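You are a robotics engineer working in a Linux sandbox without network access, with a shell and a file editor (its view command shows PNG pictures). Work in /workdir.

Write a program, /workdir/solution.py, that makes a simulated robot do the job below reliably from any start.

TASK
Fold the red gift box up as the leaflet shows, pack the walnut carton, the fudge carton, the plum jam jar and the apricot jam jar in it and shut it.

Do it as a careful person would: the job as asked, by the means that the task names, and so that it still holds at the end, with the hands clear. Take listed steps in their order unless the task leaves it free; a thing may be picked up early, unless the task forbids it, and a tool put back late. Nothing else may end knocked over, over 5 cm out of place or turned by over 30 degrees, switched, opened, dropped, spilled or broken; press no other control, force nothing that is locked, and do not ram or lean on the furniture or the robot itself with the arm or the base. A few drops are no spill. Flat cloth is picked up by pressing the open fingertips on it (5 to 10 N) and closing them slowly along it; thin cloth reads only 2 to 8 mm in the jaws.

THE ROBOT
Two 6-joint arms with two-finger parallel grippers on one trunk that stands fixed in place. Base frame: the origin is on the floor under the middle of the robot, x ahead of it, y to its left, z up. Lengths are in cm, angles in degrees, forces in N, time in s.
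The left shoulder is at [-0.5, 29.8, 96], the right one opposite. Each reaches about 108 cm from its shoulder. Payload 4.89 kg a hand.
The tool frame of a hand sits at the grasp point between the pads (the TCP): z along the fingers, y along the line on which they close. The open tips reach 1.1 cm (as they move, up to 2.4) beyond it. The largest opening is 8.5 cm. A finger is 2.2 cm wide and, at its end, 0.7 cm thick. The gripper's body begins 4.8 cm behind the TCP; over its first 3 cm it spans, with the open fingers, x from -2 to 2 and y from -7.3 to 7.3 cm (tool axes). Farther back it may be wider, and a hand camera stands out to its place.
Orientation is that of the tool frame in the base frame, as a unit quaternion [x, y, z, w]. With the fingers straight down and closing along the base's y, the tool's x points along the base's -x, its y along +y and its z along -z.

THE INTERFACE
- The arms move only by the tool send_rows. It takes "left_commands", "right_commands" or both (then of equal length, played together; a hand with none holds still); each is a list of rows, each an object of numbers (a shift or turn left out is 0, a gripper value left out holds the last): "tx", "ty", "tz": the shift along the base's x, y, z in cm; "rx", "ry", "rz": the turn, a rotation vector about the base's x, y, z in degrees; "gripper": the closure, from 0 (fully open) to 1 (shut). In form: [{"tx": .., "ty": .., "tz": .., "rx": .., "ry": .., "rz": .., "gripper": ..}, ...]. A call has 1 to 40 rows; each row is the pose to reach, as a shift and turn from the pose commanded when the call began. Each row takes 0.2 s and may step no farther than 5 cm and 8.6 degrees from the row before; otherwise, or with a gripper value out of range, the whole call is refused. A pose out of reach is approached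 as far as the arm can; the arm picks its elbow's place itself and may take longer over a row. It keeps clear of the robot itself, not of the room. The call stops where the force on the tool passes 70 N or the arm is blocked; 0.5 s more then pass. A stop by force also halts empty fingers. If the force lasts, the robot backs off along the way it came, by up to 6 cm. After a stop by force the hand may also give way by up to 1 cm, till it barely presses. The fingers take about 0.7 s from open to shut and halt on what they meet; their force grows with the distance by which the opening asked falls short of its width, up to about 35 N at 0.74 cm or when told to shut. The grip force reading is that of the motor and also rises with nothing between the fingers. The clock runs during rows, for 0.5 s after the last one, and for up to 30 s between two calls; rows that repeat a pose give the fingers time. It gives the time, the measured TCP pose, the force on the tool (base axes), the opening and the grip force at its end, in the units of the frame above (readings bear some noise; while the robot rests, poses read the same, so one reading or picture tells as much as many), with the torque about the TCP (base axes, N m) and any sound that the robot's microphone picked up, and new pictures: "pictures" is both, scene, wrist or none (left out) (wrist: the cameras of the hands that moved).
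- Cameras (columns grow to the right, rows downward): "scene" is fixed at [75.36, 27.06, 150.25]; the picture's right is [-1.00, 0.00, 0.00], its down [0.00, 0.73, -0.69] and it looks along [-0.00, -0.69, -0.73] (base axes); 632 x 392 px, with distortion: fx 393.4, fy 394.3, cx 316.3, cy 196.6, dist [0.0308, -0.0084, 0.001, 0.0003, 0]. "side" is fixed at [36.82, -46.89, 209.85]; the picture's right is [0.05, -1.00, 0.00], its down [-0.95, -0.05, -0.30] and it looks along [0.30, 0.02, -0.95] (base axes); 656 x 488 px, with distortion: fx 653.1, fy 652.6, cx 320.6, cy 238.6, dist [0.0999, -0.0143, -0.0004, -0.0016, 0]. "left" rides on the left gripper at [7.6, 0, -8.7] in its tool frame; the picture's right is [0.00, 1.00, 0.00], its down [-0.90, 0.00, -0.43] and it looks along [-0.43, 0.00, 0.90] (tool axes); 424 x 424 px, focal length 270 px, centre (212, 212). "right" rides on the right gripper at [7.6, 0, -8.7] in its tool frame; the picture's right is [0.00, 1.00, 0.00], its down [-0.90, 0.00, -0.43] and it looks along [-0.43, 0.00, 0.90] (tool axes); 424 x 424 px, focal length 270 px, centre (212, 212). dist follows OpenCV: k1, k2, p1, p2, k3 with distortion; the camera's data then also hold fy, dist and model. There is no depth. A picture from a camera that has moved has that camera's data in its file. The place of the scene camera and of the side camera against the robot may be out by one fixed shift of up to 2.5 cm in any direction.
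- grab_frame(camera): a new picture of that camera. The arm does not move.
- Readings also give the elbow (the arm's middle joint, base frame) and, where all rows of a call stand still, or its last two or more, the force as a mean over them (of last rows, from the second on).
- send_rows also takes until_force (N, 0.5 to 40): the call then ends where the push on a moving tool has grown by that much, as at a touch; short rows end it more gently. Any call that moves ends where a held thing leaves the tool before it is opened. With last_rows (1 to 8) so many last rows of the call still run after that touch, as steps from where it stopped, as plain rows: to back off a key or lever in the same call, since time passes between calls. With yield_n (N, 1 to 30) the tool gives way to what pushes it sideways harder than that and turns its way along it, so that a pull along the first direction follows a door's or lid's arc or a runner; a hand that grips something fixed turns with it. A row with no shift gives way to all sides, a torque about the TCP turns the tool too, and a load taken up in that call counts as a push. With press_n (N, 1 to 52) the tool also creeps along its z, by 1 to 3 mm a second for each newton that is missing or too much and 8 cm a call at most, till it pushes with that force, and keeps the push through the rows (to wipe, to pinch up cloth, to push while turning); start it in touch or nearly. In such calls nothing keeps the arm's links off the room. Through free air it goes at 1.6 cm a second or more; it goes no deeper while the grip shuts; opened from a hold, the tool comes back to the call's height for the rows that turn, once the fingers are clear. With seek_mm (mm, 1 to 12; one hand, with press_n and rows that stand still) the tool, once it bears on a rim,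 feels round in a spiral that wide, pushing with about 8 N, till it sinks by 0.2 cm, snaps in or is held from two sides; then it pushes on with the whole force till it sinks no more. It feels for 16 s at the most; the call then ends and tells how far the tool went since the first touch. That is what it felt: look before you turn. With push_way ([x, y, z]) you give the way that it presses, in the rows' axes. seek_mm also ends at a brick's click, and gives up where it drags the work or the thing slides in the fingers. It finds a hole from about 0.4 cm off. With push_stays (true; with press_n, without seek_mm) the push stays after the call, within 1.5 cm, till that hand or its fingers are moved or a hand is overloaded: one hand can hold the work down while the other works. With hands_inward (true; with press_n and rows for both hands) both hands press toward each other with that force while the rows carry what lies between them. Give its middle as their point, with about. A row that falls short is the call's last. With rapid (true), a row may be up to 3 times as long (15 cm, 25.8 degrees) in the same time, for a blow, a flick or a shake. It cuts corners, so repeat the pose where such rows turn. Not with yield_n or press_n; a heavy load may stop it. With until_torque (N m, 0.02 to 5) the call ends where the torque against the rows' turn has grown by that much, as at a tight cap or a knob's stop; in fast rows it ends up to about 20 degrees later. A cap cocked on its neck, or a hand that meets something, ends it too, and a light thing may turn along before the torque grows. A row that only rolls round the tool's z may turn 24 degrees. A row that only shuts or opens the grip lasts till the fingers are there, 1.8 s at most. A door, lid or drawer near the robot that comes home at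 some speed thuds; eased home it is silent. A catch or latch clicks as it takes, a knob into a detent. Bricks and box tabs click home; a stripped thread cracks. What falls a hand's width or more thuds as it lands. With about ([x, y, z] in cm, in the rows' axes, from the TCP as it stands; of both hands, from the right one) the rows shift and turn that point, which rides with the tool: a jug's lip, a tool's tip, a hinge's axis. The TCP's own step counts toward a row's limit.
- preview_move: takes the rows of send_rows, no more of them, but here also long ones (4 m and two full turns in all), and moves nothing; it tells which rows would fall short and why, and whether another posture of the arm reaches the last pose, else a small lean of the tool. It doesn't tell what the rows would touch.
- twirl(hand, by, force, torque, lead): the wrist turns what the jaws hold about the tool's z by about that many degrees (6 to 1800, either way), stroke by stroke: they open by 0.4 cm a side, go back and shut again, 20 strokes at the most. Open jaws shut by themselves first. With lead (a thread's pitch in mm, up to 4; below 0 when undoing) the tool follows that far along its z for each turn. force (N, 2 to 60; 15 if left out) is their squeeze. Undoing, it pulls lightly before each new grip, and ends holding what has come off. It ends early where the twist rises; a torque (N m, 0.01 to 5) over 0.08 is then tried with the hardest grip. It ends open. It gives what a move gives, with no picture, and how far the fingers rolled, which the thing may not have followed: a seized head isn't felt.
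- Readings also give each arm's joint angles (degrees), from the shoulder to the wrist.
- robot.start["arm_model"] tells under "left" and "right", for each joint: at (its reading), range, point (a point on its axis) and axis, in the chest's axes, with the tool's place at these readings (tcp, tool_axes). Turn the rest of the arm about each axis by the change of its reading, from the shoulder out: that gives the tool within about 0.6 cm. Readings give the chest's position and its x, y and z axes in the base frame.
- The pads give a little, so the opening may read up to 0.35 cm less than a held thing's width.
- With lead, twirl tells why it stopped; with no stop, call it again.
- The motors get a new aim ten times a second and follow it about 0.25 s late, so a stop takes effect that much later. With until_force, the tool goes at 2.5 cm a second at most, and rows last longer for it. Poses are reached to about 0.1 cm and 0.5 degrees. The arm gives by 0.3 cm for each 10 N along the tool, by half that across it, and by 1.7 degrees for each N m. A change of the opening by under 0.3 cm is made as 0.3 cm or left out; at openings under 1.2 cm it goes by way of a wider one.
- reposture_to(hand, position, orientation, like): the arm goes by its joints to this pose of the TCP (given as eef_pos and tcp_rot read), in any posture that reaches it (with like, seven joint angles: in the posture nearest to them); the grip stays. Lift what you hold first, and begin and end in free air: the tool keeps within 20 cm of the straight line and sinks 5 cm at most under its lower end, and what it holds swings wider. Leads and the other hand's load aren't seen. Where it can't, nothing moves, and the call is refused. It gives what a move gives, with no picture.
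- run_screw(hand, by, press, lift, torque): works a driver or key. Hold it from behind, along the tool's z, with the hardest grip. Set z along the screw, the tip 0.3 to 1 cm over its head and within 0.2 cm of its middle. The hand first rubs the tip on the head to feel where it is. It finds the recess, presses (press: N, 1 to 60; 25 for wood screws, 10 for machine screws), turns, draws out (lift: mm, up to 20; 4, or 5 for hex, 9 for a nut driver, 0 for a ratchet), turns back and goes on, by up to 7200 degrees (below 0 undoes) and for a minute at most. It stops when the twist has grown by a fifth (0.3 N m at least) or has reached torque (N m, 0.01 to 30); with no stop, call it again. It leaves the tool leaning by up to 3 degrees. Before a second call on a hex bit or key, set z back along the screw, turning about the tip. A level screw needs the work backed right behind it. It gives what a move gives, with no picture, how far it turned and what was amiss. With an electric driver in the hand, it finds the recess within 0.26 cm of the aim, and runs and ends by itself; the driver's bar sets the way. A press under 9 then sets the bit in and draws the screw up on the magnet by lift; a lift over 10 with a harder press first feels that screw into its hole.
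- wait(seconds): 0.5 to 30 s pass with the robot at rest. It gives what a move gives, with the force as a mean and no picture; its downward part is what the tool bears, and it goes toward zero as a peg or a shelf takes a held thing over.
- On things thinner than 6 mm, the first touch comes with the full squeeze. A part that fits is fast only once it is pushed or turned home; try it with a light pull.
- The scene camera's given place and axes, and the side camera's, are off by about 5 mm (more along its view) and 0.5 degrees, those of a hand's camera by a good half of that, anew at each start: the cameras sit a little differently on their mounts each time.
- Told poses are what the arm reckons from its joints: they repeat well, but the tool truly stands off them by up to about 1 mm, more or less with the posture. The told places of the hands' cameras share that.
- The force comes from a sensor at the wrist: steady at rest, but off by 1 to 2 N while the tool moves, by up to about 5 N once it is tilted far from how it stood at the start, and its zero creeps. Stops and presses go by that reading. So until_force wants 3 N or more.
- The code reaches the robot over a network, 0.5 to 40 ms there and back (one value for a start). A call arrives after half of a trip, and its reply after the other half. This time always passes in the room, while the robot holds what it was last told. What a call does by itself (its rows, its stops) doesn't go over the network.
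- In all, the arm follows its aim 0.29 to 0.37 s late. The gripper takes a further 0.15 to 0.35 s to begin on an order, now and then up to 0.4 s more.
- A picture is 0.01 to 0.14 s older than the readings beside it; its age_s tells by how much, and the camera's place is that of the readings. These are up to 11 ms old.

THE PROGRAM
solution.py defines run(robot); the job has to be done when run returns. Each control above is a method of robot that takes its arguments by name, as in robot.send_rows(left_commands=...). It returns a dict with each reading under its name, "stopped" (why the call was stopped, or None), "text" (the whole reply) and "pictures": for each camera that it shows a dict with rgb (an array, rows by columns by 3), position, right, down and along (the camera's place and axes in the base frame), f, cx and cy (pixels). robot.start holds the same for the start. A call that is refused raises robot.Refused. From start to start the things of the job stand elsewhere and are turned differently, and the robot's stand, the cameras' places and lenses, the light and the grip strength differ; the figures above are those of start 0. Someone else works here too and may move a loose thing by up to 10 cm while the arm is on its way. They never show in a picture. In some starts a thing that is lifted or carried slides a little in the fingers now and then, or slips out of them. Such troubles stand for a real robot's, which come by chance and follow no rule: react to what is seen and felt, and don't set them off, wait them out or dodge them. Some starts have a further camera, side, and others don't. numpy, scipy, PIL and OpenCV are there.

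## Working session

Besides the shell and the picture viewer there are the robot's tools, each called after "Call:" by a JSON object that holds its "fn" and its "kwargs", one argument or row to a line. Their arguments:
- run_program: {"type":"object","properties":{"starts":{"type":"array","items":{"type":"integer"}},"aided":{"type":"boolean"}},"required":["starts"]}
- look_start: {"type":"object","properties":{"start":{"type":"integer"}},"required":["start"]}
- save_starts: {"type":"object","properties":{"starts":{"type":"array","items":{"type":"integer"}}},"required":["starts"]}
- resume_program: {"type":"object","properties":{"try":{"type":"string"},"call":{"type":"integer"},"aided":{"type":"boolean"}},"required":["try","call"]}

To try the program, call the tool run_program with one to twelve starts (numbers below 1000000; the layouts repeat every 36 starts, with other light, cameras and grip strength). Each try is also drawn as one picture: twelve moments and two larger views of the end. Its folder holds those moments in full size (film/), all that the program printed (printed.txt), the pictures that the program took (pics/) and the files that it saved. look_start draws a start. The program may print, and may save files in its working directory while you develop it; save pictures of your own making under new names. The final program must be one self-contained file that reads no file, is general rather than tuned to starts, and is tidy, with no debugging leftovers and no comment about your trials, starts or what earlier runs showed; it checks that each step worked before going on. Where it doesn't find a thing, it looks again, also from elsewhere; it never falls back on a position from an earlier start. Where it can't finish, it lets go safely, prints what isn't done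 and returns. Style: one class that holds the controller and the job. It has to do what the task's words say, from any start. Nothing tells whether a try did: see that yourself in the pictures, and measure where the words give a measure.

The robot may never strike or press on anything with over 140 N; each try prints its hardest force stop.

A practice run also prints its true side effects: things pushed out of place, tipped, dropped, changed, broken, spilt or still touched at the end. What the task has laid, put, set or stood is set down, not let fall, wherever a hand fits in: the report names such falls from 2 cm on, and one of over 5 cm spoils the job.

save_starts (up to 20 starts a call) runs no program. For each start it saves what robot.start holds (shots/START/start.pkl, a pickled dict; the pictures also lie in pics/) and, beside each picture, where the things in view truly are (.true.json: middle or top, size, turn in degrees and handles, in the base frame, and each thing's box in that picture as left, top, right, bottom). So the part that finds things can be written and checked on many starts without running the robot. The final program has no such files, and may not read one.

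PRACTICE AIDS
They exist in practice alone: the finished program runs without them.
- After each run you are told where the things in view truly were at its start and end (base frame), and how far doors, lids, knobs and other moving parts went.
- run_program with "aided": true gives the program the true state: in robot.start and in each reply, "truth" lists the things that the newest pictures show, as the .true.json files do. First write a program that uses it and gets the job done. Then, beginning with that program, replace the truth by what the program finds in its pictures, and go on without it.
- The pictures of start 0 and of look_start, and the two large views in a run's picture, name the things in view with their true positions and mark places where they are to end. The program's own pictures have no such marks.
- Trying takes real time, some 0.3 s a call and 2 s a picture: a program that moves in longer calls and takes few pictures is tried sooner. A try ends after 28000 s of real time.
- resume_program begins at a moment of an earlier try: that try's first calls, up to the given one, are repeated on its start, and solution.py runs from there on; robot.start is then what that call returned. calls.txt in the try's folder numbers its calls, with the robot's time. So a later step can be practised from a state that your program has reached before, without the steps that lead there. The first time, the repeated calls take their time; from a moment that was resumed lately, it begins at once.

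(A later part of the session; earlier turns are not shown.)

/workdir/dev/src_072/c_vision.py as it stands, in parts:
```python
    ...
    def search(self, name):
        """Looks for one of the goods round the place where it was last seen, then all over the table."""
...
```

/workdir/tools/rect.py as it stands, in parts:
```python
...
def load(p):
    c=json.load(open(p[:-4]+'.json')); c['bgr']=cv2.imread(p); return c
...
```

View /workdir/runs/072_start226/film.png

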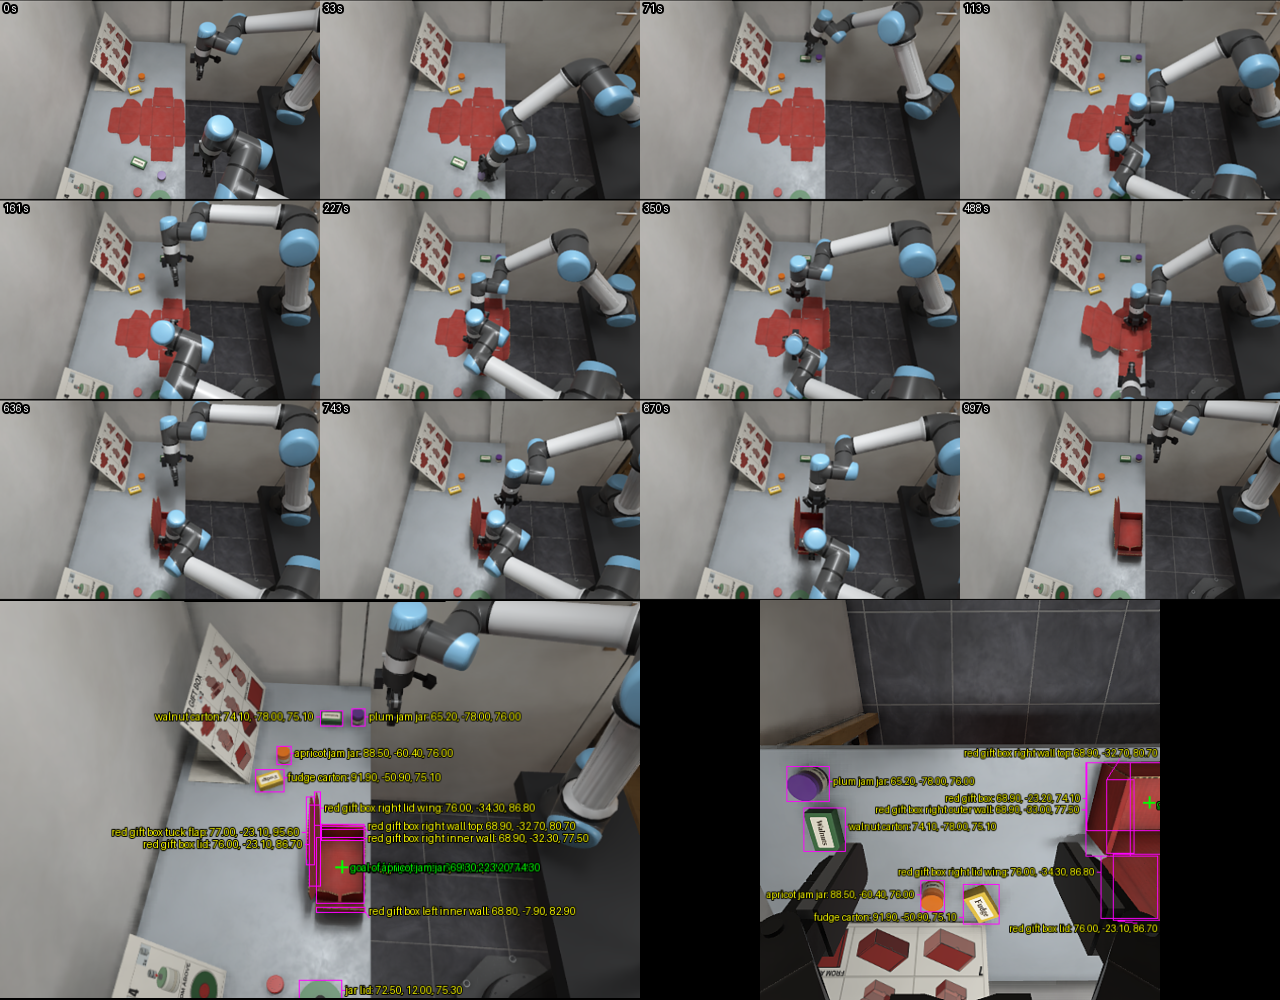

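```bash
cd /workdir; awk '$2>540 && $2<700' runs/072_start226/calls.txt | awk '{printf "%s:%s%s ", $1,$2,($4=="send_rows"?"":"("substr($4,1,4)")")}'; echo; python3 tools/build.py; grep -n -A32 "> roll_side right" runs/068_start212/log.txt | cut -c1-200 | head -40
```

```text
300:540.4 301:542.4 302:544.1 303:545.8 304:547.8 305:554.7 306:555.6 307:558.6 308:558.7(grab) 309:560.8 310:562.6 311:571.1 312:572.7 313:574.8 314:575.6 315:577.3 316:578.7 317:579.9 318:581.0 319:582.9 320:585.1 321:587.2 322:588.2 323:590.0 324:593.3 325:596.0 326:596.0(grab) 327:596.1(grab) 328:599.5 329:602.6 330:604.1 331:605.1 332:607.0 333:608.5 334:611.9 335:613.3 336:614.6 337:615.7 338:617.7 339:619.8 340:621.1 341:623.4 342:625.5 343:632.3 344:633.2 345:636.3 346:636.3(grab) 347:639.3 348:641.2 349:649.0 350:650.1 351:651.8 352:653.9 353:655.5 354:657.6 355:659.6 356:661.7 357:664.3 358:665.5 359:667.0 360:668.3 361:669.9 362:672.0 363:674.0 364:676.1 365:678.6 366:680.1 367:681.5 368:682.8 369:684.3 370:686.4 371:688.5 372:690.5 373:693.1 374:694.5 375:695.8 376:696.9 377:698.7 
unused: set()
350:#329 577s > roll_side right
351-#330 578s   .  r[1] [ 61.55 -28.29  95.99] F[ 0.5 -1.1 -0.5] g2.49 (lF[-2. -1. 19.]) 
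352-#331 581s   .  r[12] [ 68.09 -38.6  103.2 ] F[0.9 0.5 0.8] g8.47 (lF[-3. -0. 18.]) 
353-#332 581s SEE 0.86 [ 67.99 -22.93  -1.59]  fw=92 bw=86 lid=-5 lfe=84 lbe=84 low=53 lr=4 liw=16 rfe=84 rbe=84 row=40 rr=4 riw=18
354-#333 584s   .  r[6] [ 68.13 -47.93  92.03] F[2.9 1.3 1.3] g0.0 (lF[-3.  1. 22.]) 
355-#334 586s   .  r[6] [ 68.14 -47.83  79.15] F[2.9 0.7 1.8] g0.0 (lF[-2. -0. 20.]) 
356-#335 593s   .  r[36] [ 68.69 -31.08  78.86] F[ 1.  -6.   5.9] g3.76 (lF[-4.  2. 20.]) 
357-#336 594s   .  r[2] [ 68.6  -32.16  78.36] F[-0.3 -2.8  0.6] g1.65 (lF[-4.  0. 20.]) STOP stopped in row 2 (right hand): the held thing left the tool; the commanded pose is now the
358-#336 594s LEFT-TOOL
359-#337 596s   . {'press_n': 20, 'push_stays': True} l[7] [ 67.99 -13.61  81.1 ] F[-3.6  2.3 19.5] g8.51 
360-#338 597s   .  r[1] [ 68.58 -32.22  78.36] F[ 1.  -3.9  0.9] g1.47 (lF[-4.  2. 19.]) 
361-#338 597s > lock_side right
362-#339 599s   .  r[5] [ 68.31 -32.39  78.7 ] F[ 0.9 -1.2  0.1] g1.36 (lF[-3.  0. 21.]) STOP stopped in row 5 (right hand): the held thing left the tool; the commanded pose is now the
363-#339 599s LEFT-TOOL
364-#340 601s   . {'press_n': 20, 'push_stays': True} l[7] [ 68.06 -13.62  81.02] F[-3.2  0.  20.9] g8.56 
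365-#341 602s   .  r[1] [ 68.34 -32.39  78.72] F[ 1.9 -1.1  0. ] g1.41 (lF[-3. -0. 21.]) 
366-#342 604s   .  r[1] [ 68.3  -32.53  78.69] F[-0.6 -5.5  0.1] g0.97 (lF[-3.  1. 20.]) 
367-#343 605s   .  r[1] [ 68.32 -32.49  78.7 ] F[ 1.2 -5.  -0.3] g0.99 (lF[-3.  1. 21.]) 
368-#344 607s   . {'press_n': 15} r[7] [ 68.29 -32.5   77.73] F[ 0.8 -6.2 14.4] g0.99 (lF[-2.  0. 20.]) 
369-#345 609s   . {'press_n': 30} r[7] [ 68.3  -32.51  77.65] F[-2.6 -6.2 29.4] g1.03 (lF[-1. -1. 19.]) 
370-#346 611s   . {'press_n': 45} r[7] [ 68.3  -32.54  77.44] F[ 2.  -4.4  3.4] g0.99 (lF[-1.  0. 18.]) STOP stopped in row 4 (right hand): the held thing left the tool; the commanded pose is now the 
371-#346 611s LEFT-TOOL
372-#347 613s   . {'press_n': 20, 'push_stays': True} l[7] [ 68.04 -13.61  80.99] F[-2.6  2.4 19.6] g8.56 
373-#348 614s   . {'press_n': 45} r[3] [ 68.41 -32.5   77.46] F[ 0.9 -4.   3. ] g0.99 (lF[-2.  1. 20.]) STOP stopped in row 3 (right hand): the held thing left the tool; the commanded pose is now the
374-#348 614s LEFT-TOOL
375-#349 616s   . {'press_n': 20, 'push_stays': True} l[7] [ 68.02 -13.64  80.98] F[-2.4 -0.6 19.7] g8.56 
376-#350 617s   . {'press_n': 45} r[1] [ 68.45 -32.49  77.44] F[-5.1 -5.7 30.2] g0.99 (lF[-1. -2. 20.]) 
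377-#351 624s   . {'press_n': 30} r[35] [ 68.47 -32.49  77.42] F[-5.1 -5.3 29.9] g0.99 (lF[-2. -1. 20.]) 
378-#352 626s   .  r[1] [ 68.47 -32.51  77.42] F[-3.  -6.4 28.8] g1.03 (lF[-3. -1. 20.]) 
379-#353 628s   .  l[2] [ 67.75 -13.6   81.42] F[-1.3 -0.8  7.5] g8.25 (rF[-9. -6. 37.]) 
380-#354 629s   .  l[4] [ 67.86 -13.46  88.05] F[-1.  0.  0.] g7.83 STOP stopped in row 3 (left hand): the held thing left the tool; the commanded pose is now the 
381-#354 629s LEFT-TOOL
382-#355 631s   .  l[2] [ 67.69 -13.58  93.97] F[-1.8  0.5 -0.8] g8.12 
```

Call:
{"fn": "run_program", "kwargs": {
  "starts": [226,222,228],
  "aided": false
}}

```text
start 226: the program ran to its end; ended at 955 s after 522 calls; force stops 0; side effects: none; picture: runs/073_start226/film.png
truly, at the start (base frame, cm): red gift box middle [73.5, -31.0, 74.1], turned -88.0 degrees; walnut carton middle [84.5, -5.6, 75.1], turned -110.0 degrees; red gift box inside top [73.9, -31.0, 74.3], turned -88.0 degrees; fudge carton middle [91.9, -50.9, 75.1], turned -64.0 degrees; plum jam jar middle [72.4, 0.7, 76.0], turned -109.0 degrees; apricot jam jar middle [88.5, -60.4, 76.0], turned -90.0 degrees; red gift box right front ear middle [64.6, -43.5, 74.1], turned to -0.0 degrees (shut 90.0, open 0.0); red gift box right wall top middle [74.0, -47.8, 74.1], turned to 0.0 degrees (shut 90.0, open 0.0); red gift box right inner wall middle [74.1, -51.4, 74.1], turned to 0.0 degrees (shut 90.0, open 0.0); red gift box right outer wall middle [73.9, -44.2, 74.1], turned to 0.0 degrees (shut 90.0, open 0.0); red gift box front wall middle [64.1, -31.3, 74.1], turned to 0.0 degrees (shut 90.0, open 0.0); jar lid middle [72.5, 12.0, 75.3], turned 0.0 degrees; red gift box right back ear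 middle [83.2, -43.0, 74.1], turned to 0.0 degrees (shut 90.0, open 0.0); red gift box left inner wall middle [73.0, -10.7, 74.1], turned to 0.0 degrees (shut 90.0, open 0.0); red gift box left front ear middle [63.9, -19.0, 74.1], turned to -0.0 degrees (shut 90.0, open 0.0); red gift box left wall top middle [73.1, -14.2, 74.1], turned to 0.0 degrees (shut 90.0, open 0.0)
truly, at the end (base frame, cm): red gift box middle [73.2, -22.0, 74.1], turned -91.0 degrees; walnut carton middle [73.2, -16.7, 75.4], turned -92.0 degrees; red gift box inside top [73.6, -22.0, 74.3], turned -91.0 degrees; fudge carton middle [73.7, -27.1, 75.4], turned -85.0 degrees; plum jam jar middle [76.3, -21.9, 76.3], turned -139.0 degrees; apricot jam jar middle [70.8, -21.9, 76.3], turned -91.0 degrees; red gift box right wall top middle [73.1, -31.5, 80.7], turned to 90.5 degrees (shut 90.0, open 0.0); jar lid middle [72.5, 12.0, 75.3], turned 0.0 degrees; red gift box right front ear middle [69.7, -31.5, 77.4], turned to 89.5 degrees (shut 90.0, open 0.0); red gift box right outer wall middle [73.1, -31.8, 77.5], turned to 89.6 degrees (shut 90.0, open 0.0); red gift box right lid wing middle [73.2, -30.7, 78.1], turned to 89.1 degrees (shut 90.0, open 0.0); red gift box right inner wall middle [73.1, -31.1, 77.5], turned to 88.8 degrees (shut 90.0, open 0.0); red gift box right back ear middle [76.5, -31.5, 77.3], turned to 89.6 degrees (shut 90.0, open 0.0); red gift box lid middle [73.3, -22.0, 80.5], turned to 91.2 degrees (shut 90.0, open 0.0); red gift box front wall middle [67.0, -21.9, 77.4], turned to 89.2 degrees (shut 90.0, open 0.0); red gift box tuck flap middle [67.3, -21.9, 77.3], turned to 88.4 degrees (shut 90.0, open 0.0)
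truly, parts that move: red gift box right front ear turns from 90 (shut) to 0 (open) degrees: -0 at the start, -0 to 110 on the way, 89.5 at the end; red gift box right wall top turns from 90 (shut) to 0 (open) degrees: 0 at the start, 0 to 99.5 on the way, 90.5 at the end; red gift box right inner wall turns from 90 (shut) to 0 (open) degrees: 0 at the start, 0 to 108.5 on the way, 88.8 at the end; red gift box right outer wall turns from 90 (shut) to 0 (open) degrees: 0 at the start, -0.1 to 102 on the way, 89.6 at the end; red gift box front wall turns from 90 (shut) to 0 (open) degrees: 0 at the start, 0 to 105.2 on the way, 89.2 at the end; red gift box right back ear turns from 90 (shut) to 0 (open) degrees: 0 at the start, 0 to 110.1 on the way, 89.6 at the end; red gift box left inner wall turns from 90 (shut) to 0 (open) degrees: 0 at the start, 0 to 109 on the way, 88.6 at the end; red gift box left front ear turns from 90 (shut) to 0 (open) degrees: -0 at the start, -0 to 107.2 on the way, 89.5 at the end
The gift box is folded, packed and shut.

start 222: the program ran to its end; ended at 1011 s after 542 calls; force stops 0; side effects: none; picture: runs/073_start222/film.png
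truly, at the start (base frame, cm): red gift box middle [73.1, -28.2, 74.1], turned -84.0 degrees; walnut carton middle [94.4, -4.4, 75.1], turned -111.0 degrees; red gift box inside top [73.5, -28.2, 74.3], turned -84.0 degrees; fudge carton middle [87.0, -54.7, 75.1], turned -95.0 degrees; plum jam jar middle [81.7, -1.4, 76.0], turned -57.0 degrees; apricot jam jar middle [68.1, -57.8, 76.0], turned -58.0 degrees; red gift box right front ear middle [65.1, -41.4, 74.1], turned to -0.0 degrees (shut 90.0, open 0.0); red gift box front wall middle [63.8, -29.2, 74.1], turned to 0.0 degrees (shut 90.0, open 0.0); red gift box right outer wall middle [74.5, -41.3, 74.1], turned to 0.0 degrees (shut 90.0, open 0.0); red gift box right wall top middle [74.9, -44.9, 74.1], turned to 0.0 degrees (shut 90.0, open 0.0); red gift box right inner wall middle [75.2, -48.5, 74.1], turned to 0.0 degrees (shut 90.0, open 0.0); stoneware weight middle [70.5, 41.0, 75.4], turned 0.0 degrees; red gift box left front ear middle [62.6, -17.0, 74.1], turned to -0.0 degrees (shut 90.0, open 0.0); red gift box right back ear middle [83.7, -39.5, 74.1], turned to 0.0 degrees (shut 90.0, open 0.0); airlock body middle [81.5, 41.0, 77.7], turned 0.0 degrees; red gift box back wall middle [82.6, -27.3, 74.1], turned to -0.0 degrees (shut 90.0, open 0.0)
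truly, at the end (base frame, cm): red gift box middle [73.2, -22.0, 74.1], turned -89.0 degrees; walnut carton middle [73.2, -16.8, 75.4], turned -90.0 degrees; red gift box inside top [73.6, -22.0, 74.3], turned -89.0 degrees; fudge carton middle [73.9, -27.1, 75.4], turned -86.0 degrees; plum jam jar middle [76.5, -21.9, 76.3], turned -83.0 degrees; apricot jam jar middle [70.9, -21.9, 76.3], turned -57.0 degrees; sauerkraut jar middle [77.5, 27.0, 80.2], turned -90.0 degrees; jar lid middle [72.5, 12.0, 75.3], turned 0.0 degrees; red gift box right wall top middle [73.3, -31.5, 80.7], turned to 90.6 degrees (shut 90.0, open 0.0); stoneware weight middle [70.5, 41.0, 75.4], turned 0.0 degrees; red gift box right front ear middle [69.9, -31.5, 77.4], turned to 89.5 degrees (shut 90.0, open 0.0); red gift box right outer wall middle [73.3, -31.9, 77.5], turned to 89.6 degrees (shut 90.0, open 0.0); red gift box right lid wing middle [73.3, -30.7, 78.1], turned to 89.1 degrees (shut 90.0, open 0.0); red gift box right inner wall middle [73.3, -31.1, 77.5], turned to 88.7 degrees (shut 90.0, open 0.0); red gift box right back ear middle [76.6, -31.5, 77.3], turned to 89.6 degrees (shut 90.0, open 0.0); airlock body middle [81.5, 41.0, 77.7], turned 0.0 degrees
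truly, parts that move: red gift box right front ear turns from 90 (shut) to 0 (open) degrees: -0 at the start, -0 to 111.4 on the way, 89.5 at the end; red gift box front wall turns from 90 (shut) to 0 (open) degrees: 0 at the start, 0 to 104.7 on the way, 89.3 at the end; red gift box right outer wall turns from 90 (shut) to 0 (open) degrees: 0 at the start, -0.1 to 103 on the way, 89.6 at the end; red gift box right wall top turns from 90 (shut) to 0 (open) degrees: 0 at the start, -0.1 to 99.5 on the way, 90.6 at the end; red gift box right inner wall turns from 90 (shut) to 0 (open) degrees: 0 at the start, 0 to 109.8 on the way, 88.7 at the end; red gift box left front ear turns from 90 (shut) to 0 (open) degrees: -0 at the start, -0 to 110.9 on the way, 89.5 at the end; red gift box right back ear turns from 90 (shut) to 0 (open) degrees: 0 at the start, 0 to 110.7 on the way, 89.6 at the end; red gift box back wall turns from 90 (shut) to 0 (open) degrees: -0 at the start, -0 to 91.5 on the way, 91.1 at the end
The gift box is folded, packed and shut.

start 228: the program ran to its end; ended at 973 s after 540 calls; force stops 0; side effects: none; picture: runs/073_start228/film.png
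truly, at the start (base frame, cm): red gift box middle [77.8, -29.9, 74.1], turned -87.0 degrees; walnut carton middle [92.4, -9.2, 75.1], turned -109.0 degrees; red gift box inside top [78.2, -29.9, 74.3], turned -87.0 degrees; fudge carton middle [90.5, -55.7, 75.1], turned -110.0 degrees; plum jam jar middle [67.4, -1.8, 76.0], turned -74.0 degrees; apricot jam jar middle [67.8, -59.0, 76.0], turned -52.0 degrees; jar lid middle [72.5, 12.0, 75.3], turned 0.0 degrees; red gift box right front ear middle [69.1, -42.6, 74.1], turned to -0.0 degrees (shut 90.0, open 0.0); sauerkraut jar middle [77.5, 27.0, 80.2], turned -90.0 degrees; red gift box front wall middle [68.4, -30.4, 74.1], turned to 0.0 degrees (shut 90.0, open 0.0); airlock cap middle [83.5, 8.5, 74.8], turned 0.0 degrees; red gift box left inner wall middle [76.7, -9.6, 74.1], turned to 0.0 degrees (shut 90.0, open 0.0); airlock float middle [83.5, 15.5, 75.7], turned 0.0 degrees; red gift box left front ear middle [67.8, -18.2, 74.1], turned to -0.0 degrees (shut 90.0, open 0.0); red gift box left wall top middle [76.9, -13.1, 74.1], turned to 0.0 degrees (shut 90.0, open 0.0); red gift box right wall top middle [78.6, -46.7, 74.1], turned to 0.0 degrees (shut 90.0, open 0.0)
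truly, at the end (base frame, cm): red gift box middle [73.2, -21.8, 74.1], turned -92.0 degrees; walnut carton middle [73.2, -16.5, 75.4], turned -91.0 degrees; red gift box inside top [73.6, -21.8, 74.3], turned -92.0 degrees; fudge carton middle [73.3, -27.1, 75.4], turned -92.0 degrees; plum jam jar middle [76.4, -21.8, 76.3], turned -105.0 degrees; apricot jam jar middle [70.8, -21.7, 76.3], turned -53.0 degrees; sauerkraut jar middle [77.5, 27.0, 80.2], turned -90.0 degrees; jar lid middle [72.5, 12.0, 75.3], turned 0.0 degrees; red gift box right wall top middle [72.9, -31.3, 80.8], turned to 88.0 degrees (shut 90.0, open 0.0); red gift box right front ear middle [69.5, -31.2, 77.4], turned to 89.5 degrees (shut 90.0, open 0.0); red gift box right outer wall middle [72.9, -31.7, 77.5], turned to 89.6 degrees (shut 90.0, open 0.0); red gift box right lid wing middle [73.0, -30.6, 78.1], turned to 89.1 degrees (shut 90.0, open 0.0); red gift box right inner wall middle [72.9, -31.0, 77.5], turned to 91.4 degrees (shut 90.0, open 0.0); red gift box right back ear middle [76.3, -31.4, 77.3], turned to 89.6 degrees (shut 90.0, open 0.0); airlock float middle [83.5, 15.5, 75.7], turned 0.0 degrees; red gift box lid middle [73.2, -21.8, 80.5], turned to 91.1 degrees (shut 90.0, open 0.0)
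truly, parts that move: red gift box right front ear turns from 90 (shut) to 0 (open) degrees: -0 at the start, -0 to 112.7 on the way, 89.5 at the end; red gift box front wall turns from 90 (shut) to 0 (open) degrees: 0 at the start, 0 to 105.6 on the way, 89.2 at the end; red gift box left inner wall turns from 90 (shut) to 0 (open) degrees: 0 at the start, 0 to 101.5 on the way, 87.3 at the end; red gift box left front ear turns from 90 (shut) to 0 (open) degrees: -0 at the start, -0 to 109.2 on the way, 89.5 at the end; red gift box left wall top turns from 90 (shut) to 0 (open) degrees: 0 at the start, -0.2 to 99.4 on the way, 92.7 at the end; red gift box right wall top turns from 90 (shut) to 0 (open) degrees: 0 at the start, -0.2 to 99.5 on the way, 88 at the end; red gift box right inner wall turns from 90 (shut) to 0 (open) degrees: 0 at the start, 0 to 108.7 on the way, 91.4 at the end; red gift box right outer wall turns from 90 (shut) to 0 (open) degrees: 0 at the start, -0.1 to 104.2 on the way, 89.6 at the end
The gift box is folded, packed and shut.
```

```bash
cd /workdir; cat > solution.py <<'E'
def run(robot):
    s = robot.start
    print('\n'.join(l[:260] for l in s['text'].split('\n') if 'joint' not in l and 'chest' not in l and 'elbow' not in l and l.strip()))
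    T = {}
    for c in ('scene', 'right', 'left'):
        for t in robot.grab_frame(camera=c)['truth']:
            if 'now' in t: T[t['name'][13:]] = round(t['now'], 1)
    print(T)
E
cp solution.py dev/tell.py
for s in 222 228; do echo == $s; awk '{d=$2-p; p=$2; printf "%s:%.1f%s ", $1,d,($4=="send_rows"?"":"("substr($4,1,1)")")}' runs/072_start$s/calls.txt > /tmp/a$s;  awk '{d=$2-p; p=$2; printf "%s:%.1f%s ", $1,d,($4=="send_rows"?"":"("substr($4,1,1)")")}' runs/073_start$s/calls.txt > /tmp/b$s; done
python3 - <<'E'
import difflib
for s in (222,228):
    A=[l.split() for l in open(f'/workdir/runs/072_start{s}/calls.txt')];B=[l.split() for l in open(f'/workdir/runs/073_start{s}/calls.txt')]
    f=lambda L:[(int(l[0]),float(l[1])) for l in L if l[3]=='wait']
    print(s,'waits A',f(A)); print('   waits B',f(B))
    g=lambda L:[int(l[0]) for l in L if l[3]=='grab_frame']
    print('   grabs A',g(A)); print('   grabs B',g(B))
E
```

```text
== 222
== 228
222 waits A [(98, 176.7), (119, 214.1), (162, 293.7), (180, 329.0), (227, 411.2), (245, 445.0), (263, 485.2), (284, 527.0), (306, 571.3), (509, 919.4), (523, 954.7)]
   waits B [(92, 154.2), (113, 191.5), (157, 273.3), (175, 309.7), (224, 394.3), (242, 429.7), (262, 473.0), (282, 514.9), (305, 561.2), (494, 902.3), (508, 938.3)]
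   grabs A [3, 6, 8, 10, 12, 14, 18, 31, 44, 62, 83, 84, 109, 110, 125, 126, 148, 149, 172, 173, 190, 191, 212, 213, 237, 238, 255, 256, 274, 275, 296, 297, 320, 321, 339, 357, 382, 383, 395, 396, 404, 426, 435, 455, 464, 478, 487, 501, 512, 513, 530, 531, 552, 553]
   grabs B [3, 6, 8, 10, 12, 14, 18, 31, 44, 53, 56, 60, 78, 103, 104, 121, 122, 143, 144, 167, 168, 187, 188, 209, 210, 234, 235, 254, 255, 272, 273, 295, 296, 314, 315, 331, 347, 369, 370, 382, 383, 391, 409, 418, 436, 449, 463, 472, 486, 497, 498, 515, 516, 539, 540]
228 waits A [(98, 168.9), (119, 204.8), (168, 289.3), (186, 323.7), (232, 403.5), (250, 436.9), (268, 476.6), (289, 517.1), (311, 560.7), (504, 889.2), (522, 928.5)]
   waits B [(89, 147.7), (110, 183.4), (154, 261.3), (172, 294.8), (219, 373.7), (237, 409.0), (255, 449.6), (274, 489.8), (297, 534.4), (490, 862.2), (508, 903.2)]
   grabs A [3, 6, 8, 10, 12, 14, 18, 31, 44, 62, 82, 83, 109, 110, 125, 126, 152, 153, 178, 179, 196, 197, 218, 219, 242, 243, 260, 261, 277, 278, 301, 302, 322, 323, 339, 358, 381, 382, 394, 395, 403, 421, 430, 448, 457, 471, 480, 496, 509, 510, 529, 530, 551, 552]
   grabs B [3, 6, 8, 10, 12, 14, 18, 31, 44, 62, 73, 100, 101, 116, 117, 139, 140, 164, 165, 182, 183, 205, 206, 229, 230, 247, 248, 264, 265, 287, 288, 309, 310, 326, 346, 369, 370, 382, 383, 391, 409, 418, 436, 445, 459, 468, 482, 493, 494, 515, 516, 537, 538]
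```

Call:
{"fn": "resume_program", "kwargs": {
  "try": "072_start226",
  "call": 318,
  "aided": true
}}

```text
start 226: the program ran to its end; ended at 581 s after 3 calls; force stops 1, the hardest at 70 N; side effects: gift left front ear is still touched; gift left back ear is still touched; picture: runs/074_start226/film.png
truly, at the start (base frame, cm): red gift box middle [73.5, -31.0, 74.1], turned -88.0 degrees; walnut carton middle [84.5, -5.6, 75.1], turned -110.0 degrees; red gift box inside top [73.9, -31.0, 74.3], turned -88.0 degrees; fudge carton middle [91.9, -50.9, 75.1], turned -64.0 degrees; plum jam jar middle [72.4, 0.7, 76.0], turned -109.0 degrees; apricot jam jar middle [88.5, -60.4, 76.0], turned -90.0 degrees; red gift box right front ear middle [64.6, -43.5, 74.1], turned to -0.0 degrees (shut 90.0, open 0.0); red gift box right wall top middle [74.0, -47.8, 74.1], turned to 0.0 degrees (shut 90.0, open 0.0); red gift box right inner wall middle [74.1, -51.4, 74.1], turned to 0.0 degrees (shut 90.0, open 0.0); red gift box right outer wall middle [73.9, -44.2, 74.1], turned to 0.0 degrees (shut 90.0, open 0.0); red gift box front wall middle [64.1, -31.3, 74.1], turned to 0.0 degrees (shut 90.0, open 0.0); jar lid middle [72.5, 12.0, 75.3], turned 0.0 degrees; red gift box right back ear middle [83.2, -43.0, 74.1], turned to 0.0 degrees (shut 90.0, open 0.0); red gift box left inner wall middle [73.0, -10.7, 74.1], turned to 0.0 degrees (shut 90.0, open 0.0); red gift box left front ear middle [63.9, -19.0, 74.1], turned to -0.0 degrees (shut 90.0, open 0.0); red gift box left wall top middle [73.1, -14.2, 74.1], turned to 0.0 degrees (shut 90.0, open 0.0)
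truly, at the end (base frame, cm): red gift box middle [68.4, -23.2, 74.1], turned -89.0 degrees; walnut carton middle [74.1, -78.0, 75.1], turned -90.0 degrees; red gift box inside top [68.8, -23.2, 74.3], turned -89.0 degrees; fudge carton middle [91.9, -50.9, 75.1], turned -64.0 degrees; plum jam jar middle [65.2, -78.0, 76.0], turned -139.0 degrees; apricot jam jar middle [88.5, -60.4, 76.0], turned -90.0 degrees; red gift box right wall top middle [68.5, -32.7, 80.8], turned to 78.4 degrees (shut 90.0, open 0.0); red gift box right inner wall middle [68.5, -32.3, 77.6], turned to 100.8 degrees (shut 90.0, open 0.0); red gift box right outer wall middle [68.5, -33.0, 77.5], turned to 89.7 degrees (shut 90.0, open 0.0); red gift box right front ear middle [64.9, -32.7, 77.5], turned to 89.5 degrees (shut 90.0, open 0.0); red gift box right back ear middle [72.1, -32.6, 77.5], turned to 89.5 degrees (shut 90.0, open 0.0); red gift box left front ear middle [64.7, -13.4, 77.5], turned to 83.7 degrees (shut 90.0, open 0.0); red gift box left wall top middle [68.3, -8.7, 79.3], turned to 1.1 degrees (shut 90.0, open 0.0); red gift box left outer wall middle [68.3, -11.1, 76.6], turned to 47.8 degrees (shut 90.0, open 0.0); red gift box left back ear middle [71.9, -13.5, 77.5], turned to 86.2 degrees (shut 90.0, open 0.0); red gift box left inner wall middle [68.2, -7.0, 82.5], turned to 14.7 degrees (shut 90.0, open 0.0)
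truly, parts that move: red gift box right front ear turns from 90 (shut) to 0 (open) degrees: -0 at the start, -0 to 109.5 on the way, 89.5 at the end; red gift box right wall top turns from 90 (shut) to 0 (open) degrees: 0 at the start, 0 to 99.6 on the way, 78.4 at the end; red gift box right inner wall turns from 90 (shut) to 0 (open) degrees: 0 at the start, 0 to 108.3 on the way, 100.8 at the end; red gift box right outer wall turns from 90 (shut) to 0 (open) degrees: 0 at the start, -0.1 to 101.8 on the way, 89.7 at the end; red gift box front wall turns from 90 (shut) to 0 (open) degrees: 0 at the start, 0 to 105.8 on the way, 87.5 at the end; red gift box right back ear turns from 90 (shut) to 0 (open) degrees: 0 at the start, 0 to 110 on the way, 89.5 at the end; red gift box left inner wall turns from 90 (shut) to 0 (open) degrees: 0 at the start, 0 to 36.8 on the way, 14.7 at the end; red gift box left front ear turns from 90 (shut) to 0 (open) degrees: -0 at the start, -0 to 107.8 on the way, 83.7 at the end
time: 581.0
left_eef_pos: [67.88, -13.58, 81.32]
left_tcp_rot: [0.712, 0.702, 0.014, 0.015]
left_contact_force: [-0.3, 1.4, 6.9]
left_moment: [0.04, -0.11, 0.0]
left_finger_gap: 8.36
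left_grasp_force: 3.0
right_eef_pos: [68.14, -32.58, 79.3]
right_tcp_rot: [0.003, 0.953, -0.003, 0.302]
right_contact_force: [1.7, 1.3, 1.8]
right_moment: [-0.12, 0.39, -0.11]
right_finger_gap: 2.56
right_grasp_force: 0.0
stops so far: 1, the hardest at 70 N
{'right wall top': 78.4, 'right inner wall': 100.8, 'right outer wall': 89.7, 'right front ear': 89.5, 'right back ear': 89.5, 'left front ear': 83.7, 'left wall top': 1.1, 'left outer wall': 47.8, 'left back ear': 86.2, 'left inner wall': 14.7}
```

```bash
cd /workdir; cat > solution.py <<'E'
def run(robot):
    s = robot.start
    print('\n'.join(l[:360] for l in s['text'].split('\n') if 'joint' not in l and 'chest' not in l and 'elbow' not in l and l.strip()))
    print('stopped:', s['stopped'])
    T = {}
    for c in ('scene', 'right', 'left'):
        for t in robot.grab_frame(camera=c)['truth']:
            if 'now' in t: T[t['name'][13:]] = round(t['now'], 1)
    print(T)
E
cp solution.py dev/tell.py; grep -h -A14 "> lock_side" runs/073_start226/log.txt | cut -c1-170
```

```text
#318 584s > lock_side right
#319 586s   .  r[5] [ 68.14 -32.25  78.61] F[-1.6  3.6  5.7] g1.68 (lF[-0.  1. 20.]) 
#320 587s   .  r[1] [ 68.15 -32.52  78.63] F[-2.7 -4.7  4.3] g0.96 (lF[-0.  2. 20.]) 
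#321 589s   .  r[1] [ 68.17 -32.53  78.62] F[1.6 1.5 1.8] g1.0 (lF[-1.  2. 20.]) 
#322 591s   . {'press_n': 15} r[7] [ 68.14 -32.52  77.56] F[ 2.1  1.1 10.7] g1.0 (lF[-1.  2. 19.])  TEXT heard: click, click
#323 599s   . {'press_n': 30} r[35] [ 68.1  -32.5   77.39] F[ 0.5  1.7 28.1] g1.0 (lF[-1.  1. 19.]) 
#324 601s   .  r[1] [ 68.09 -32.52  77.38] F[ 2.9  0.5 24.1] g1.0 (lF[-2.  1. 20.]) 
#325 602s   .  l[2] [ 67.74 -13.57  81.41] F[-0.6  1.   5.4] g8.24 (rF[-3.  1. 29.]) 
#326 603s   .  l[4] [ 67.79 -13.42  87.48] F[-0.2  0.2  0.3] g8.0 STOP stopped in row 3 (left hand): the held thing left the tool; the commanded pose is now the 
#326 603s LEFT-TOOL
#327 604s   .  l[2] [ 67.78 -13.52  93.94] F[-0.1  0.3  0.6] g8.0 
#327 604s > close_left_side
#327 604s > roll_side left
#328 605s   .  l[1] [ 67.78 -13.56  95.94] F[-0.2 -0.7  0.1] g8.0 
#329 608s   .  l[12] [ 68.25  -7.82 103.75] F[ 0.  -0.7 -0.1] g8.52 
--
#334 622s > lock_side left
#335 624s   .  l[5] [ 68.85 -13.72  78.82] F[-3.2 -1.2  4. ] g1.64 
#336 626s   .  l[1] [ 68.82 -13.6   78.81] F[-3.2  4.   3.1] g0.96 
#337 628s   .  l[1] [ 68.76 -13.49  78.85] F[0.1 0.8 0.2] g0.96 
#338 629s   . {'press_n': 15} l[7] [ 68.7  -13.49  78.4 ] F[-0.9  0.4 -0.5] g1.04 STOP stopped in row 3 (left hand): the held thing left the tool; the commanded pose is n
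#338 629s LEFT-TOOL
#339 631s   . {'press_n': 15} l[4] [ 69.   -13.6   77.62] F[-2.2  2.2  7.9] g1.0  TEXT heard: click, click
#340 639s   . {'press_n': 30} l[35] [ 68.99 -13.62  77.44] F[-3.7  5.9 29.9] g1.0 
#341 640s   .  l[1] [ 69.   -13.59  77.44] F[-3.4  4.7 30.1] g1.0 
#342 642s   .  l[1] [ 68.97 -13.55  77.53] F[-0.6  0.3  1.7] g2.16 
#343 643s   .  l[2] [ 68.7  -13.48  77.54] F[ 4.9 -2.3  7.2] g2.16 
#344 645s   .  l[5] [ 68.65 -13.45  93.71] F[-0.1  0.5  0.4] g2.16 
#345 647s   .  r[1] [ 68.04 -32.54  77.41] F[1.6 1.9 1.8] g2.16 
#346 648s   .  r[2] [ 67.84 -32.57  78.78] F[1.2 1.9 1.7] g2.16 
#347 649s   .  r[4] [ 67.79 -32.53  93.94] F[1.8 2.3 1.7] g2.16 
```

Call:
{"fn": "resume_program", "kwargs": {
  "try": "072_start226",
  "call": 317,
  "aided": true
}}

```text
start 226: the program ran to its end; ended at 580 s after 3 calls; force stops 1, the hardest at 70 N; side effects: gift left front ear is still touched; gift left back ear is still touched; gift left dust is still touched; picture: runs/075_start226/film.png
truly, at the start (base frame, cm): red gift box middle [73.5, -31.0, 74.1], turned -88.0 degrees; walnut carton middle [84.5, -5.6, 75.1], turned -110.0 degrees; red gift box inside top [73.9, -31.0, 74.3], turned -88.0 degrees; fudge carton middle [91.9, -50.9, 75.1], turned -64.0 degrees; plum jam jar middle [72.4, 0.7, 76.0], turned -109.0 degrees; apricot jam jar middle [88.5, -60.4, 76.0], turned -90.0 degrees; red gift box right front ear middle [64.6, -43.5, 74.1], turned to -0.0 degrees (shut 90.0, open 0.0); red gift box right wall top middle [74.0, -47.8, 74.1], turned to 0.0 degrees (shut 90.0, open 0.0); red gift box right inner wall middle [74.1, -51.4, 74.1], turned to 0.0 degrees (shut 90.0, open 0.0); red gift box right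 outer wall middle [73.9, -44.2, 74.1], turned to 0.0 degrees (shut 90.0, open 0.0); red gift box front wall middle [64.1, -31.3, 74.1], turned to 0.0 degrees (shut 90.0, open 0.0); jar lid middle [72.5, 12.0, 75.3], turned 0.0 degrees; red gift box right back ear middle [83.2, -43.0, 74.1], turned to 0.0 degrees (shut 90.0, open 0.0); red gift box left inner wall middle [73.0, -10.7, 74.1], turned to 0.0 degrees (shut 90.0, open 0.0); red gift box left front ear middle [63.9, -19.0, 74.1], turned to -0.0 degrees (shut 90.0, open 0.0); red gift box left wall top middle [73.1, -14.2, 74.1], turned to 0.0 degrees (shut 90.0, open 0.0)
truly, at the end (base frame, cm): red gift box middle [68.4, -23.2, 74.1], turned -89.0 degrees; walnut carton middle [74.1, -78.0, 75.1], turned -90.0 degrees; red gift box inside top [68.8, -23.2, 74.3], turned -89.0 degrees; fudge carton middle [91.9, -50.9, 75.1], turned -64.0 degrees; plum jam jar middle [65.2, -78.0, 76.0], turned -139.0 degrees; apricot jam jar middle [88.5, -60.4, 76.0], turned -90.0 degrees; red gift box right inner wall middle [68.5, -32.3, 77.6], turned to 101.1 degrees (shut 90.0, open 0.0); red gift box right outer wall middle [68.5, -33.0, 77.5], turned to 89.7 degrees (shut 90.0, open 0.0); red gift box right wall top middle [68.5, -32.7, 80.8], turned to 78.1 degrees (shut 90.0, open 0.0); red gift box right front ear middle [64.9, -32.7, 77.5], turned to 89.5 degrees (shut 90.0, open 0.0); red gift box right back ear middle [72.1, -32.6, 77.5], turned to 89.5 degrees (shut 90.0, open 0.0); red gift box left front ear middle [64.7, -13.4, 77.5], turned to 83.7 degrees (shut 90.0, open 0.0); red gift box left wall top middle [68.3, -8.7, 79.3], turned to 1.1 degrees (shut 90.0, open 0.0); red gift box left outer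 wall middle [68.3, -11.1, 76.6], turned to 47.7 degrees (shut 90.0, open 0.0); red gift box left back ear middle [71.9, -13.5, 77.5], turned to 86.2 degrees (shut 90.0, open 0.0); red gift box left inner wall middle [68.2, -7.0, 82.5], turned to 14.7 degrees (shut 90.0, open 0.0)
truly, parts that move: red gift box right front ear turns from 90 (shut) to 0 (open) degrees: -0 at the start, -0 to 109.5 on the way, 89.5 at the end; red gift box right wall top turns from 90 (shut) to 0 (open) degrees: 0 at the start, 0 to 99.6 on the way, 78.1 at the end; red gift box right inner wall turns from 90 (shut) to 0 (open) degrees: 0 at the start, 0 to 108.3 on the way, 101.1 at the end; red gift box right outer wall turns from 90 (shut) to 0 (open) degrees: 0 at the start, -0.1 to 101.8 on the way, 89.7 at the end; red gift box front wall turns from 90 (shut) to 0 (open) degrees: 0 at the start, 0 to 105.8 on the way, 87.5 at the end; red gift box right back ear turns from 90 (shut) to 0 (open) degrees: 0 at the start, 0 to 110 on the way, 89.5 at the end; red gift box left inner wall turns from 90 (shut) to 0 (open) degrees: 0 at the start, 0 to 36.8 on the way, 14.7 at the end; red gift box left front ear turns from 90 (shut) to 0 (open) degrees: -0 at the start, -0 to 107.8 on the way, 83.7 at the end
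time: 579.9
left_eef_pos: [67.88, -13.57, 81.31]
left_tcp_rot: [0.712, 0.702, 0.014, 0.015]
left_contact_force: [-0.4, 1.6, 6.7]
left_mean force: [-0.42, 1.54, 6.55]
left_moment: [0.01, -0.11, 0.0]
left_finger_gap: 8.36
left_grasp_force: 2.7
right_eef_pos: [68.07, -32.6, 78.72]
right_tcp_rot: [0.003, 0.953, -0.003, 0.302]
right_contact_force: [1.9, 2.1, 1.6]
right_mean force: [1.66, 1.45, 1.81]
right_moment: [-0.2, 0.4, -0.17]
right_finger_gap: 2.56
right_grasp_force: 0.1
stops so far: 1, the hardest at 70 N
stopped: None
{'right inner wall': 101.1, 'right outer wall': 89.7, 'right wall top': 78.1, 'right front ear': 89.5, 'right back ear': 89.5, 'left front ear': 83.7, 'left wall top': 1.1, 'left outer wall': 47.7, 'left back ear': 86.2, 'left inner wall': 14.7}
```

Call:
{"fn": "resume_program", "kwargs": {
  "try": "072_start226",
  "call": 316,
  "aided": true
}}

```text
start 226: the program ran to its end; ended at 579 s after 3 calls; force stops 1, the hardest at 70 N; side effects: gift left front ear is still touched; gift left back ear is still touched; gift right side is still touched; gift right inner is still touched; gift left dust is still touched; picture: runs/076_start226/film.png
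truly, at the start (base frame, cm): red gift box middle [73.5, -31.0, 74.1], turned -88.0 degrees; walnut carton middle [84.5, -5.6, 75.1], turned -110.0 degrees; red gift box inside top [73.9, -31.0, 74.3], turned -88.0 degrees; fudge carton middle [91.9, -50.9, 75.1], turned -64.0 degrees; plum jam jar middle [72.4, 0.7, 76.0], turned -109.0 degrees; apricot jam jar middle [88.5, -60.4, 76.0], turned -90.0 degrees; red gift box right front ear middle [64.6, -43.5, 74.1], turned to -0.0 degrees (shut 90.0, open 0.0); red gift box right wall top middle [74.0, -47.8, 74.1], turned to 0.0 degrees (shut 90.0, open 0.0); red gift box right inner wall middle [74.1, -51.4, 74.1], turned to 0.0 degrees (shut 90.0, open 0.0); red gift box right outer wall middle [73.9, -44.2, 74.1], turned to 0.0 degrees (shut 90.0, open 0.0); red gift box front wall middle [64.1, -31.3, 74.1], turned to 0.0 degrees (shut 90.0, open 0.0); jar lid middle [72.5, 12.0, 75.3], turned 0.0 degrees; red gift box right back ear middle [83.2, -43.0, 74.1], turned to 0.0 degrees (shut 90.0, open 0.0); red gift box left inner wall middle [73.0, -10.7, 74.1], turned to 0.0 degrees (shut 90.0, open 0.0); red gift box left front ear middle [63.9, -19.0, 74.1], turned to -0.0 degrees (shut 90.0, open 0.0); red gift box left wall top middle [73.1, -14.2, 74.1], turned to 0.0 degrees (shut 90.0, open 0.0)
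truly, at the end (base frame, cm): red gift box middle [68.4, -23.2, 74.1], turned -89.0 degrees; walnut carton middle [74.1, -78.0, 75.1], turned -90.0 degrees; red gift box inside top [68.8, -23.2, 74.3], turned -89.0 degrees; fudge carton middle [91.9, -50.9, 75.1], turned -64.0 degrees; plum jam jar middle [65.2, -78.0, 76.0], turned -139.0 degrees; apricot jam jar middle [88.5, -60.4, 76.0], turned -90.0 degrees; red gift box right inner wall middle [68.5, -32.3, 77.7], turned to 108.3 degrees (shut 90.0, open 0.0); red gift box right outer wall middle [68.5, -33.0, 77.5], turned to 90.1 degrees (shut 90.0, open 0.0); red gift box right wall top middle [68.5, -32.6, 80.9], turned to 71.9 degrees (shut 90.0, open 0.0); red gift box right front ear middle [64.9, -32.7, 77.5], turned to 89.7 degrees (shut 90.0, open 0.0); red gift box right back ear middle [72.0, -32.6, 77.4], turned to 89.7 degrees (shut 90.0, open 0.0); red gift box left front ear middle [64.7, -13.4, 77.5], turned to 83.7 degrees (shut 90.0, open 0.0); red gift box left outer wall middle [68.3, -11.1, 76.6], turned to 47.7 degrees (shut 90.0, open 0.0); red gift box left wall top middle [68.3, -8.7, 79.3], turned to 1.1 degrees (shut 90.0, open 0.0); red gift box left back ear middle [71.8, -13.5, 77.4], turned to 86.1 degrees (shut 90.0, open 0.0); red gift box left inner wall middle [68.2, -7.0, 82.5], turned to 14.7 degrees (shut 90.0, open 0.0)
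truly, parts that move: red gift box right front ear turns from 90 (shut) to 0 (open) degrees: -0 at the start, -0 to 109.5 on the way, 89.7 at the end; red gift box right wall top turns from 90 (shut) to 0 (open) degrees: 0 at the start, 0 to 99.6 on the way, 71.9 at the end; red gift box right inner wall turns from 90 (shut) to 0 (open) degrees: 0 at the start, 0 to 108.3 on the way, 108.3 at the end; red gift box right outer wall turns from 90 (shut) to 0 (open) degrees: 0 at the start, -0.1 to 101.8 on the way, 90.1 at the end; red gift box front wall turns from 90 (shut) to 0 (open) degrees: 0 at the start, 0 to 105.8 on the way, 87.5 at the end; red gift box right back ear turns from 90 (shut) to 0 (open) degrees: 0 at the start, 0 to 110 on the way, 89.7 at the end; red gift box left inner wall turns from 90 (shut) to 0 (open) degrees: 0 at the start, 0 to 36.8 on the way, 14.7 at the end; red gift box left front ear turns from 90 (shut) to 0 (open) degrees: -0 at the start, -0 to 107.8 on the way, 83.7 at the end
time: 578.7
left_eef_pos: [67.84, -13.56, 81.25]
left_tcp_rot: [0.712, 0.702, 0.015, 0.016]
left_contact_force: [-0.7, 2.0, 6.5]
left_mean force: [-1.07, 0.3, 20.7]
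left_moment: [0.02, -0.14, -0.02]
left_finger_gap: 8.36
left_grasp_force: 2.4
right_eef_pos: [67.99, -32.62, 78.71]
right_tcp_rot: [-0.001, 0.953, -0.003, 0.302]
right_contact_force: [2.3, 0.5, 1.9]
right_mean force: [-0.36, 0.8, 5.77]
right_moment: [-0.12, 0.24, -0.06]
right_finger_gap: 0.96
right_grasp_force: 20.3
stops so far: 1, the hardest at 70 N
stopped in row 1 (left hand): the force on the tool passed its limit at 70 N (the readings are from after the stop); the commanded pose is now the measured one
stopped: stopped in row 1 (left hand): the force on the tool passed its limit at 70 N (the readings are from after the stop); the commanded pose is now the measured one
{'right inner wall': 108.3, 'right outer wall': 90.1, 'right wall top': 71.9, 'right front ear': 89.7, 'right back ear': 89.7, 'left front ear': 83.7, 'left outer wall': 47.7, 'left wall top': 1.1, 'left back ear': 86.1, 'left inner wall': 14.7}
```

```bash
cd /workdir; for s in 222 228; do awk '$1>=60 && $1<=86 {d=$2-p; printf "%s:%.1f%s ", $1,d,($4=="send_rows"?"":"("substr($4,1,1)")")} {p=$2}' runs/072_start$s/calls.txt; echo; done
python3 - <<'E'
import glob,collections,re
c=collections.Counter(); st=collections.Counter(); n=0
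for f in sorted(glob.glob('/workdir/runs/06[1238]*/log.txt')+glob.glob('/workdir/runs/073*/log.txt')):
    step=''; n+=1
    for l in open(f):
        if ' > ' in l: step=l.split('> ')[1].split()[0]
        if 'heard' in l: c[step,l.split('heard:')[1].strip()]+=1
        if 'passed its limit' in l or 'blocked' in l: st[f.split('/')[3],step,l.split()[0],re.search(r'row \d+ \(\w+',l).group(0)]+=1
print(n,c); print(list(st))
E
```

```text
60:1.1 61:1.5 62:0.0(g) 63:3.7 64:2.2 65:2.0 66:3.1 67:1.7 68:1.1 69:1.1 70:1.1 71:1.1 72:1.1 73:1.0 74:2.2 75:1.1 76:2.1 77:2.7 78:1.7 79:1.1 80:1.9 81:3.5 82:2.9 83:0.1(g) 84:0.0(g) 85:3.6 86:3.6 
60:1.0 61:1.4 62:0.0(g) 63:3.9 64:2.0 65:2.1 66:2.8 67:1.7 68:1.0 69:1.0 70:1.1 71:1.0 72:1.1 73:1.4 74:1.9 75:2.1 76:2.6 77:1.2 78:1.1 79:1.8 80:3.4 81:2.9 82:0.0(g) 83:0.1(g) 84:3.5 85:3.4 86:2.1 
37 Counter({('lock_side', 'click, click'): 70})
[('062_start110', 'lift_front_wall', '#73', 'row 19 (left'), ('063_start200', 'lift_front_wall', '#77', 'row 4 (left'), ('063_start208', 'lift_front_wall', '#77', 'row 19 (left'), ('068_start213', 'lift_front_wall', '#88', 'row 6 (left')]
```

```bash
cd /workdir; cat > solution.py <<'E'
import pickle
def run(robot):
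    s = robot.start
    print('\n'.join(l[:360] for l in s['text'].split('\n') if 'chest' not in l and l.strip()))
    for c in ('scene', 'side'):
        try: robot.grab_frame(camera=c)
        except robot.Refused: pass
E
python3 - <<'E'
import pickle,glob
s=pickle.load(open(sorted(glob.glob('/workdir/shots/*/start.pkl'))[0],'rb'))
for h in ('left','right'):
    m=s['arm_model'][h]; print(h, m if not isinstance(m,dict) else {k:v for k,v in m.items()})
E
```

```text
left {'at': [28.11, 21.92, 0.0, 82.09, 103.99, 89.99, 28.09], 'range': [[-170.0, 170.0], [-95.0, 112.0], [0.0, 0.0], [2.0, 164.0], [-66.0, 273.0], [-170.0, 170.0], [-175.0, 175.0]], 'point': [[6.0, 42.0, 0.0], [-0.5, 29.83, 0.0], [-0.5, 29.83, 0.0], [19.67, 33.91, 39.43], [53.21, 15.99, 29.94], [47.23, 4.78, 29.94], [56.04, 0.07, 19.93]], 'axis': [[0.0, 0.0, -1.0], [0.4712, 0.882, 0.0], [0.0, 0.0, 0.0], [0.4712, 0.882, 0.0], [-0.4712, -0.882, 0.0], [0.882, -0.4712, -0.0003], [0.0004, 0.0, 1.0]], 'slides': [False, False, False, False, False, False, False], 'tcp': [56.04, 0.07, 5.73], 'tool_axes': [[-1.0, 0.0004, 0.0004], [0.0004, 1.0, -0.0001], [-0.0004, 0.0, -1.0]]}
right {'at': [-27.67, 0.65, 0.0, 102.15, 102.87, 89.98, -27.59], 'range': [[-170.0, 170.0], [-95.0, 112.0], [0.0, 0.0], [2.0, 164.0], [-66.0, 273.0], [-170.0, 170.0], [-175.0, 175.0]], 'point': [[6.0, -42.0, 0.0], [12.41, -29.78, 0.0], [12.41, -29.78, 0.0], [6.75, -41.61, 42.5], [40.61, -59.35, 33.81], [46.51, -48.11, 33.81], [55.37, -52.75, 23.82]], 'axis': [[0.0, 0.0, 1.0], [0.4643, 0.8857, 0.0], [0.0, 0.0, 0.0], [0.4643, 0.8857, 0.0], [-0.4643, -0.8857, 0.0], [-0.8857, 0.4643, -0.0011], [0.0012, -0.0002, -1.0]], 'slides': [False, False, False, False, False, False, False], 'tcp': [55.39, -52.75, 9.62], 'tool_axes': [[-1.0, 0.0014, -0.0012], [0.0014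, 1.0, -0.0002], [0.0012, -0.0002, -1.0]]}
```

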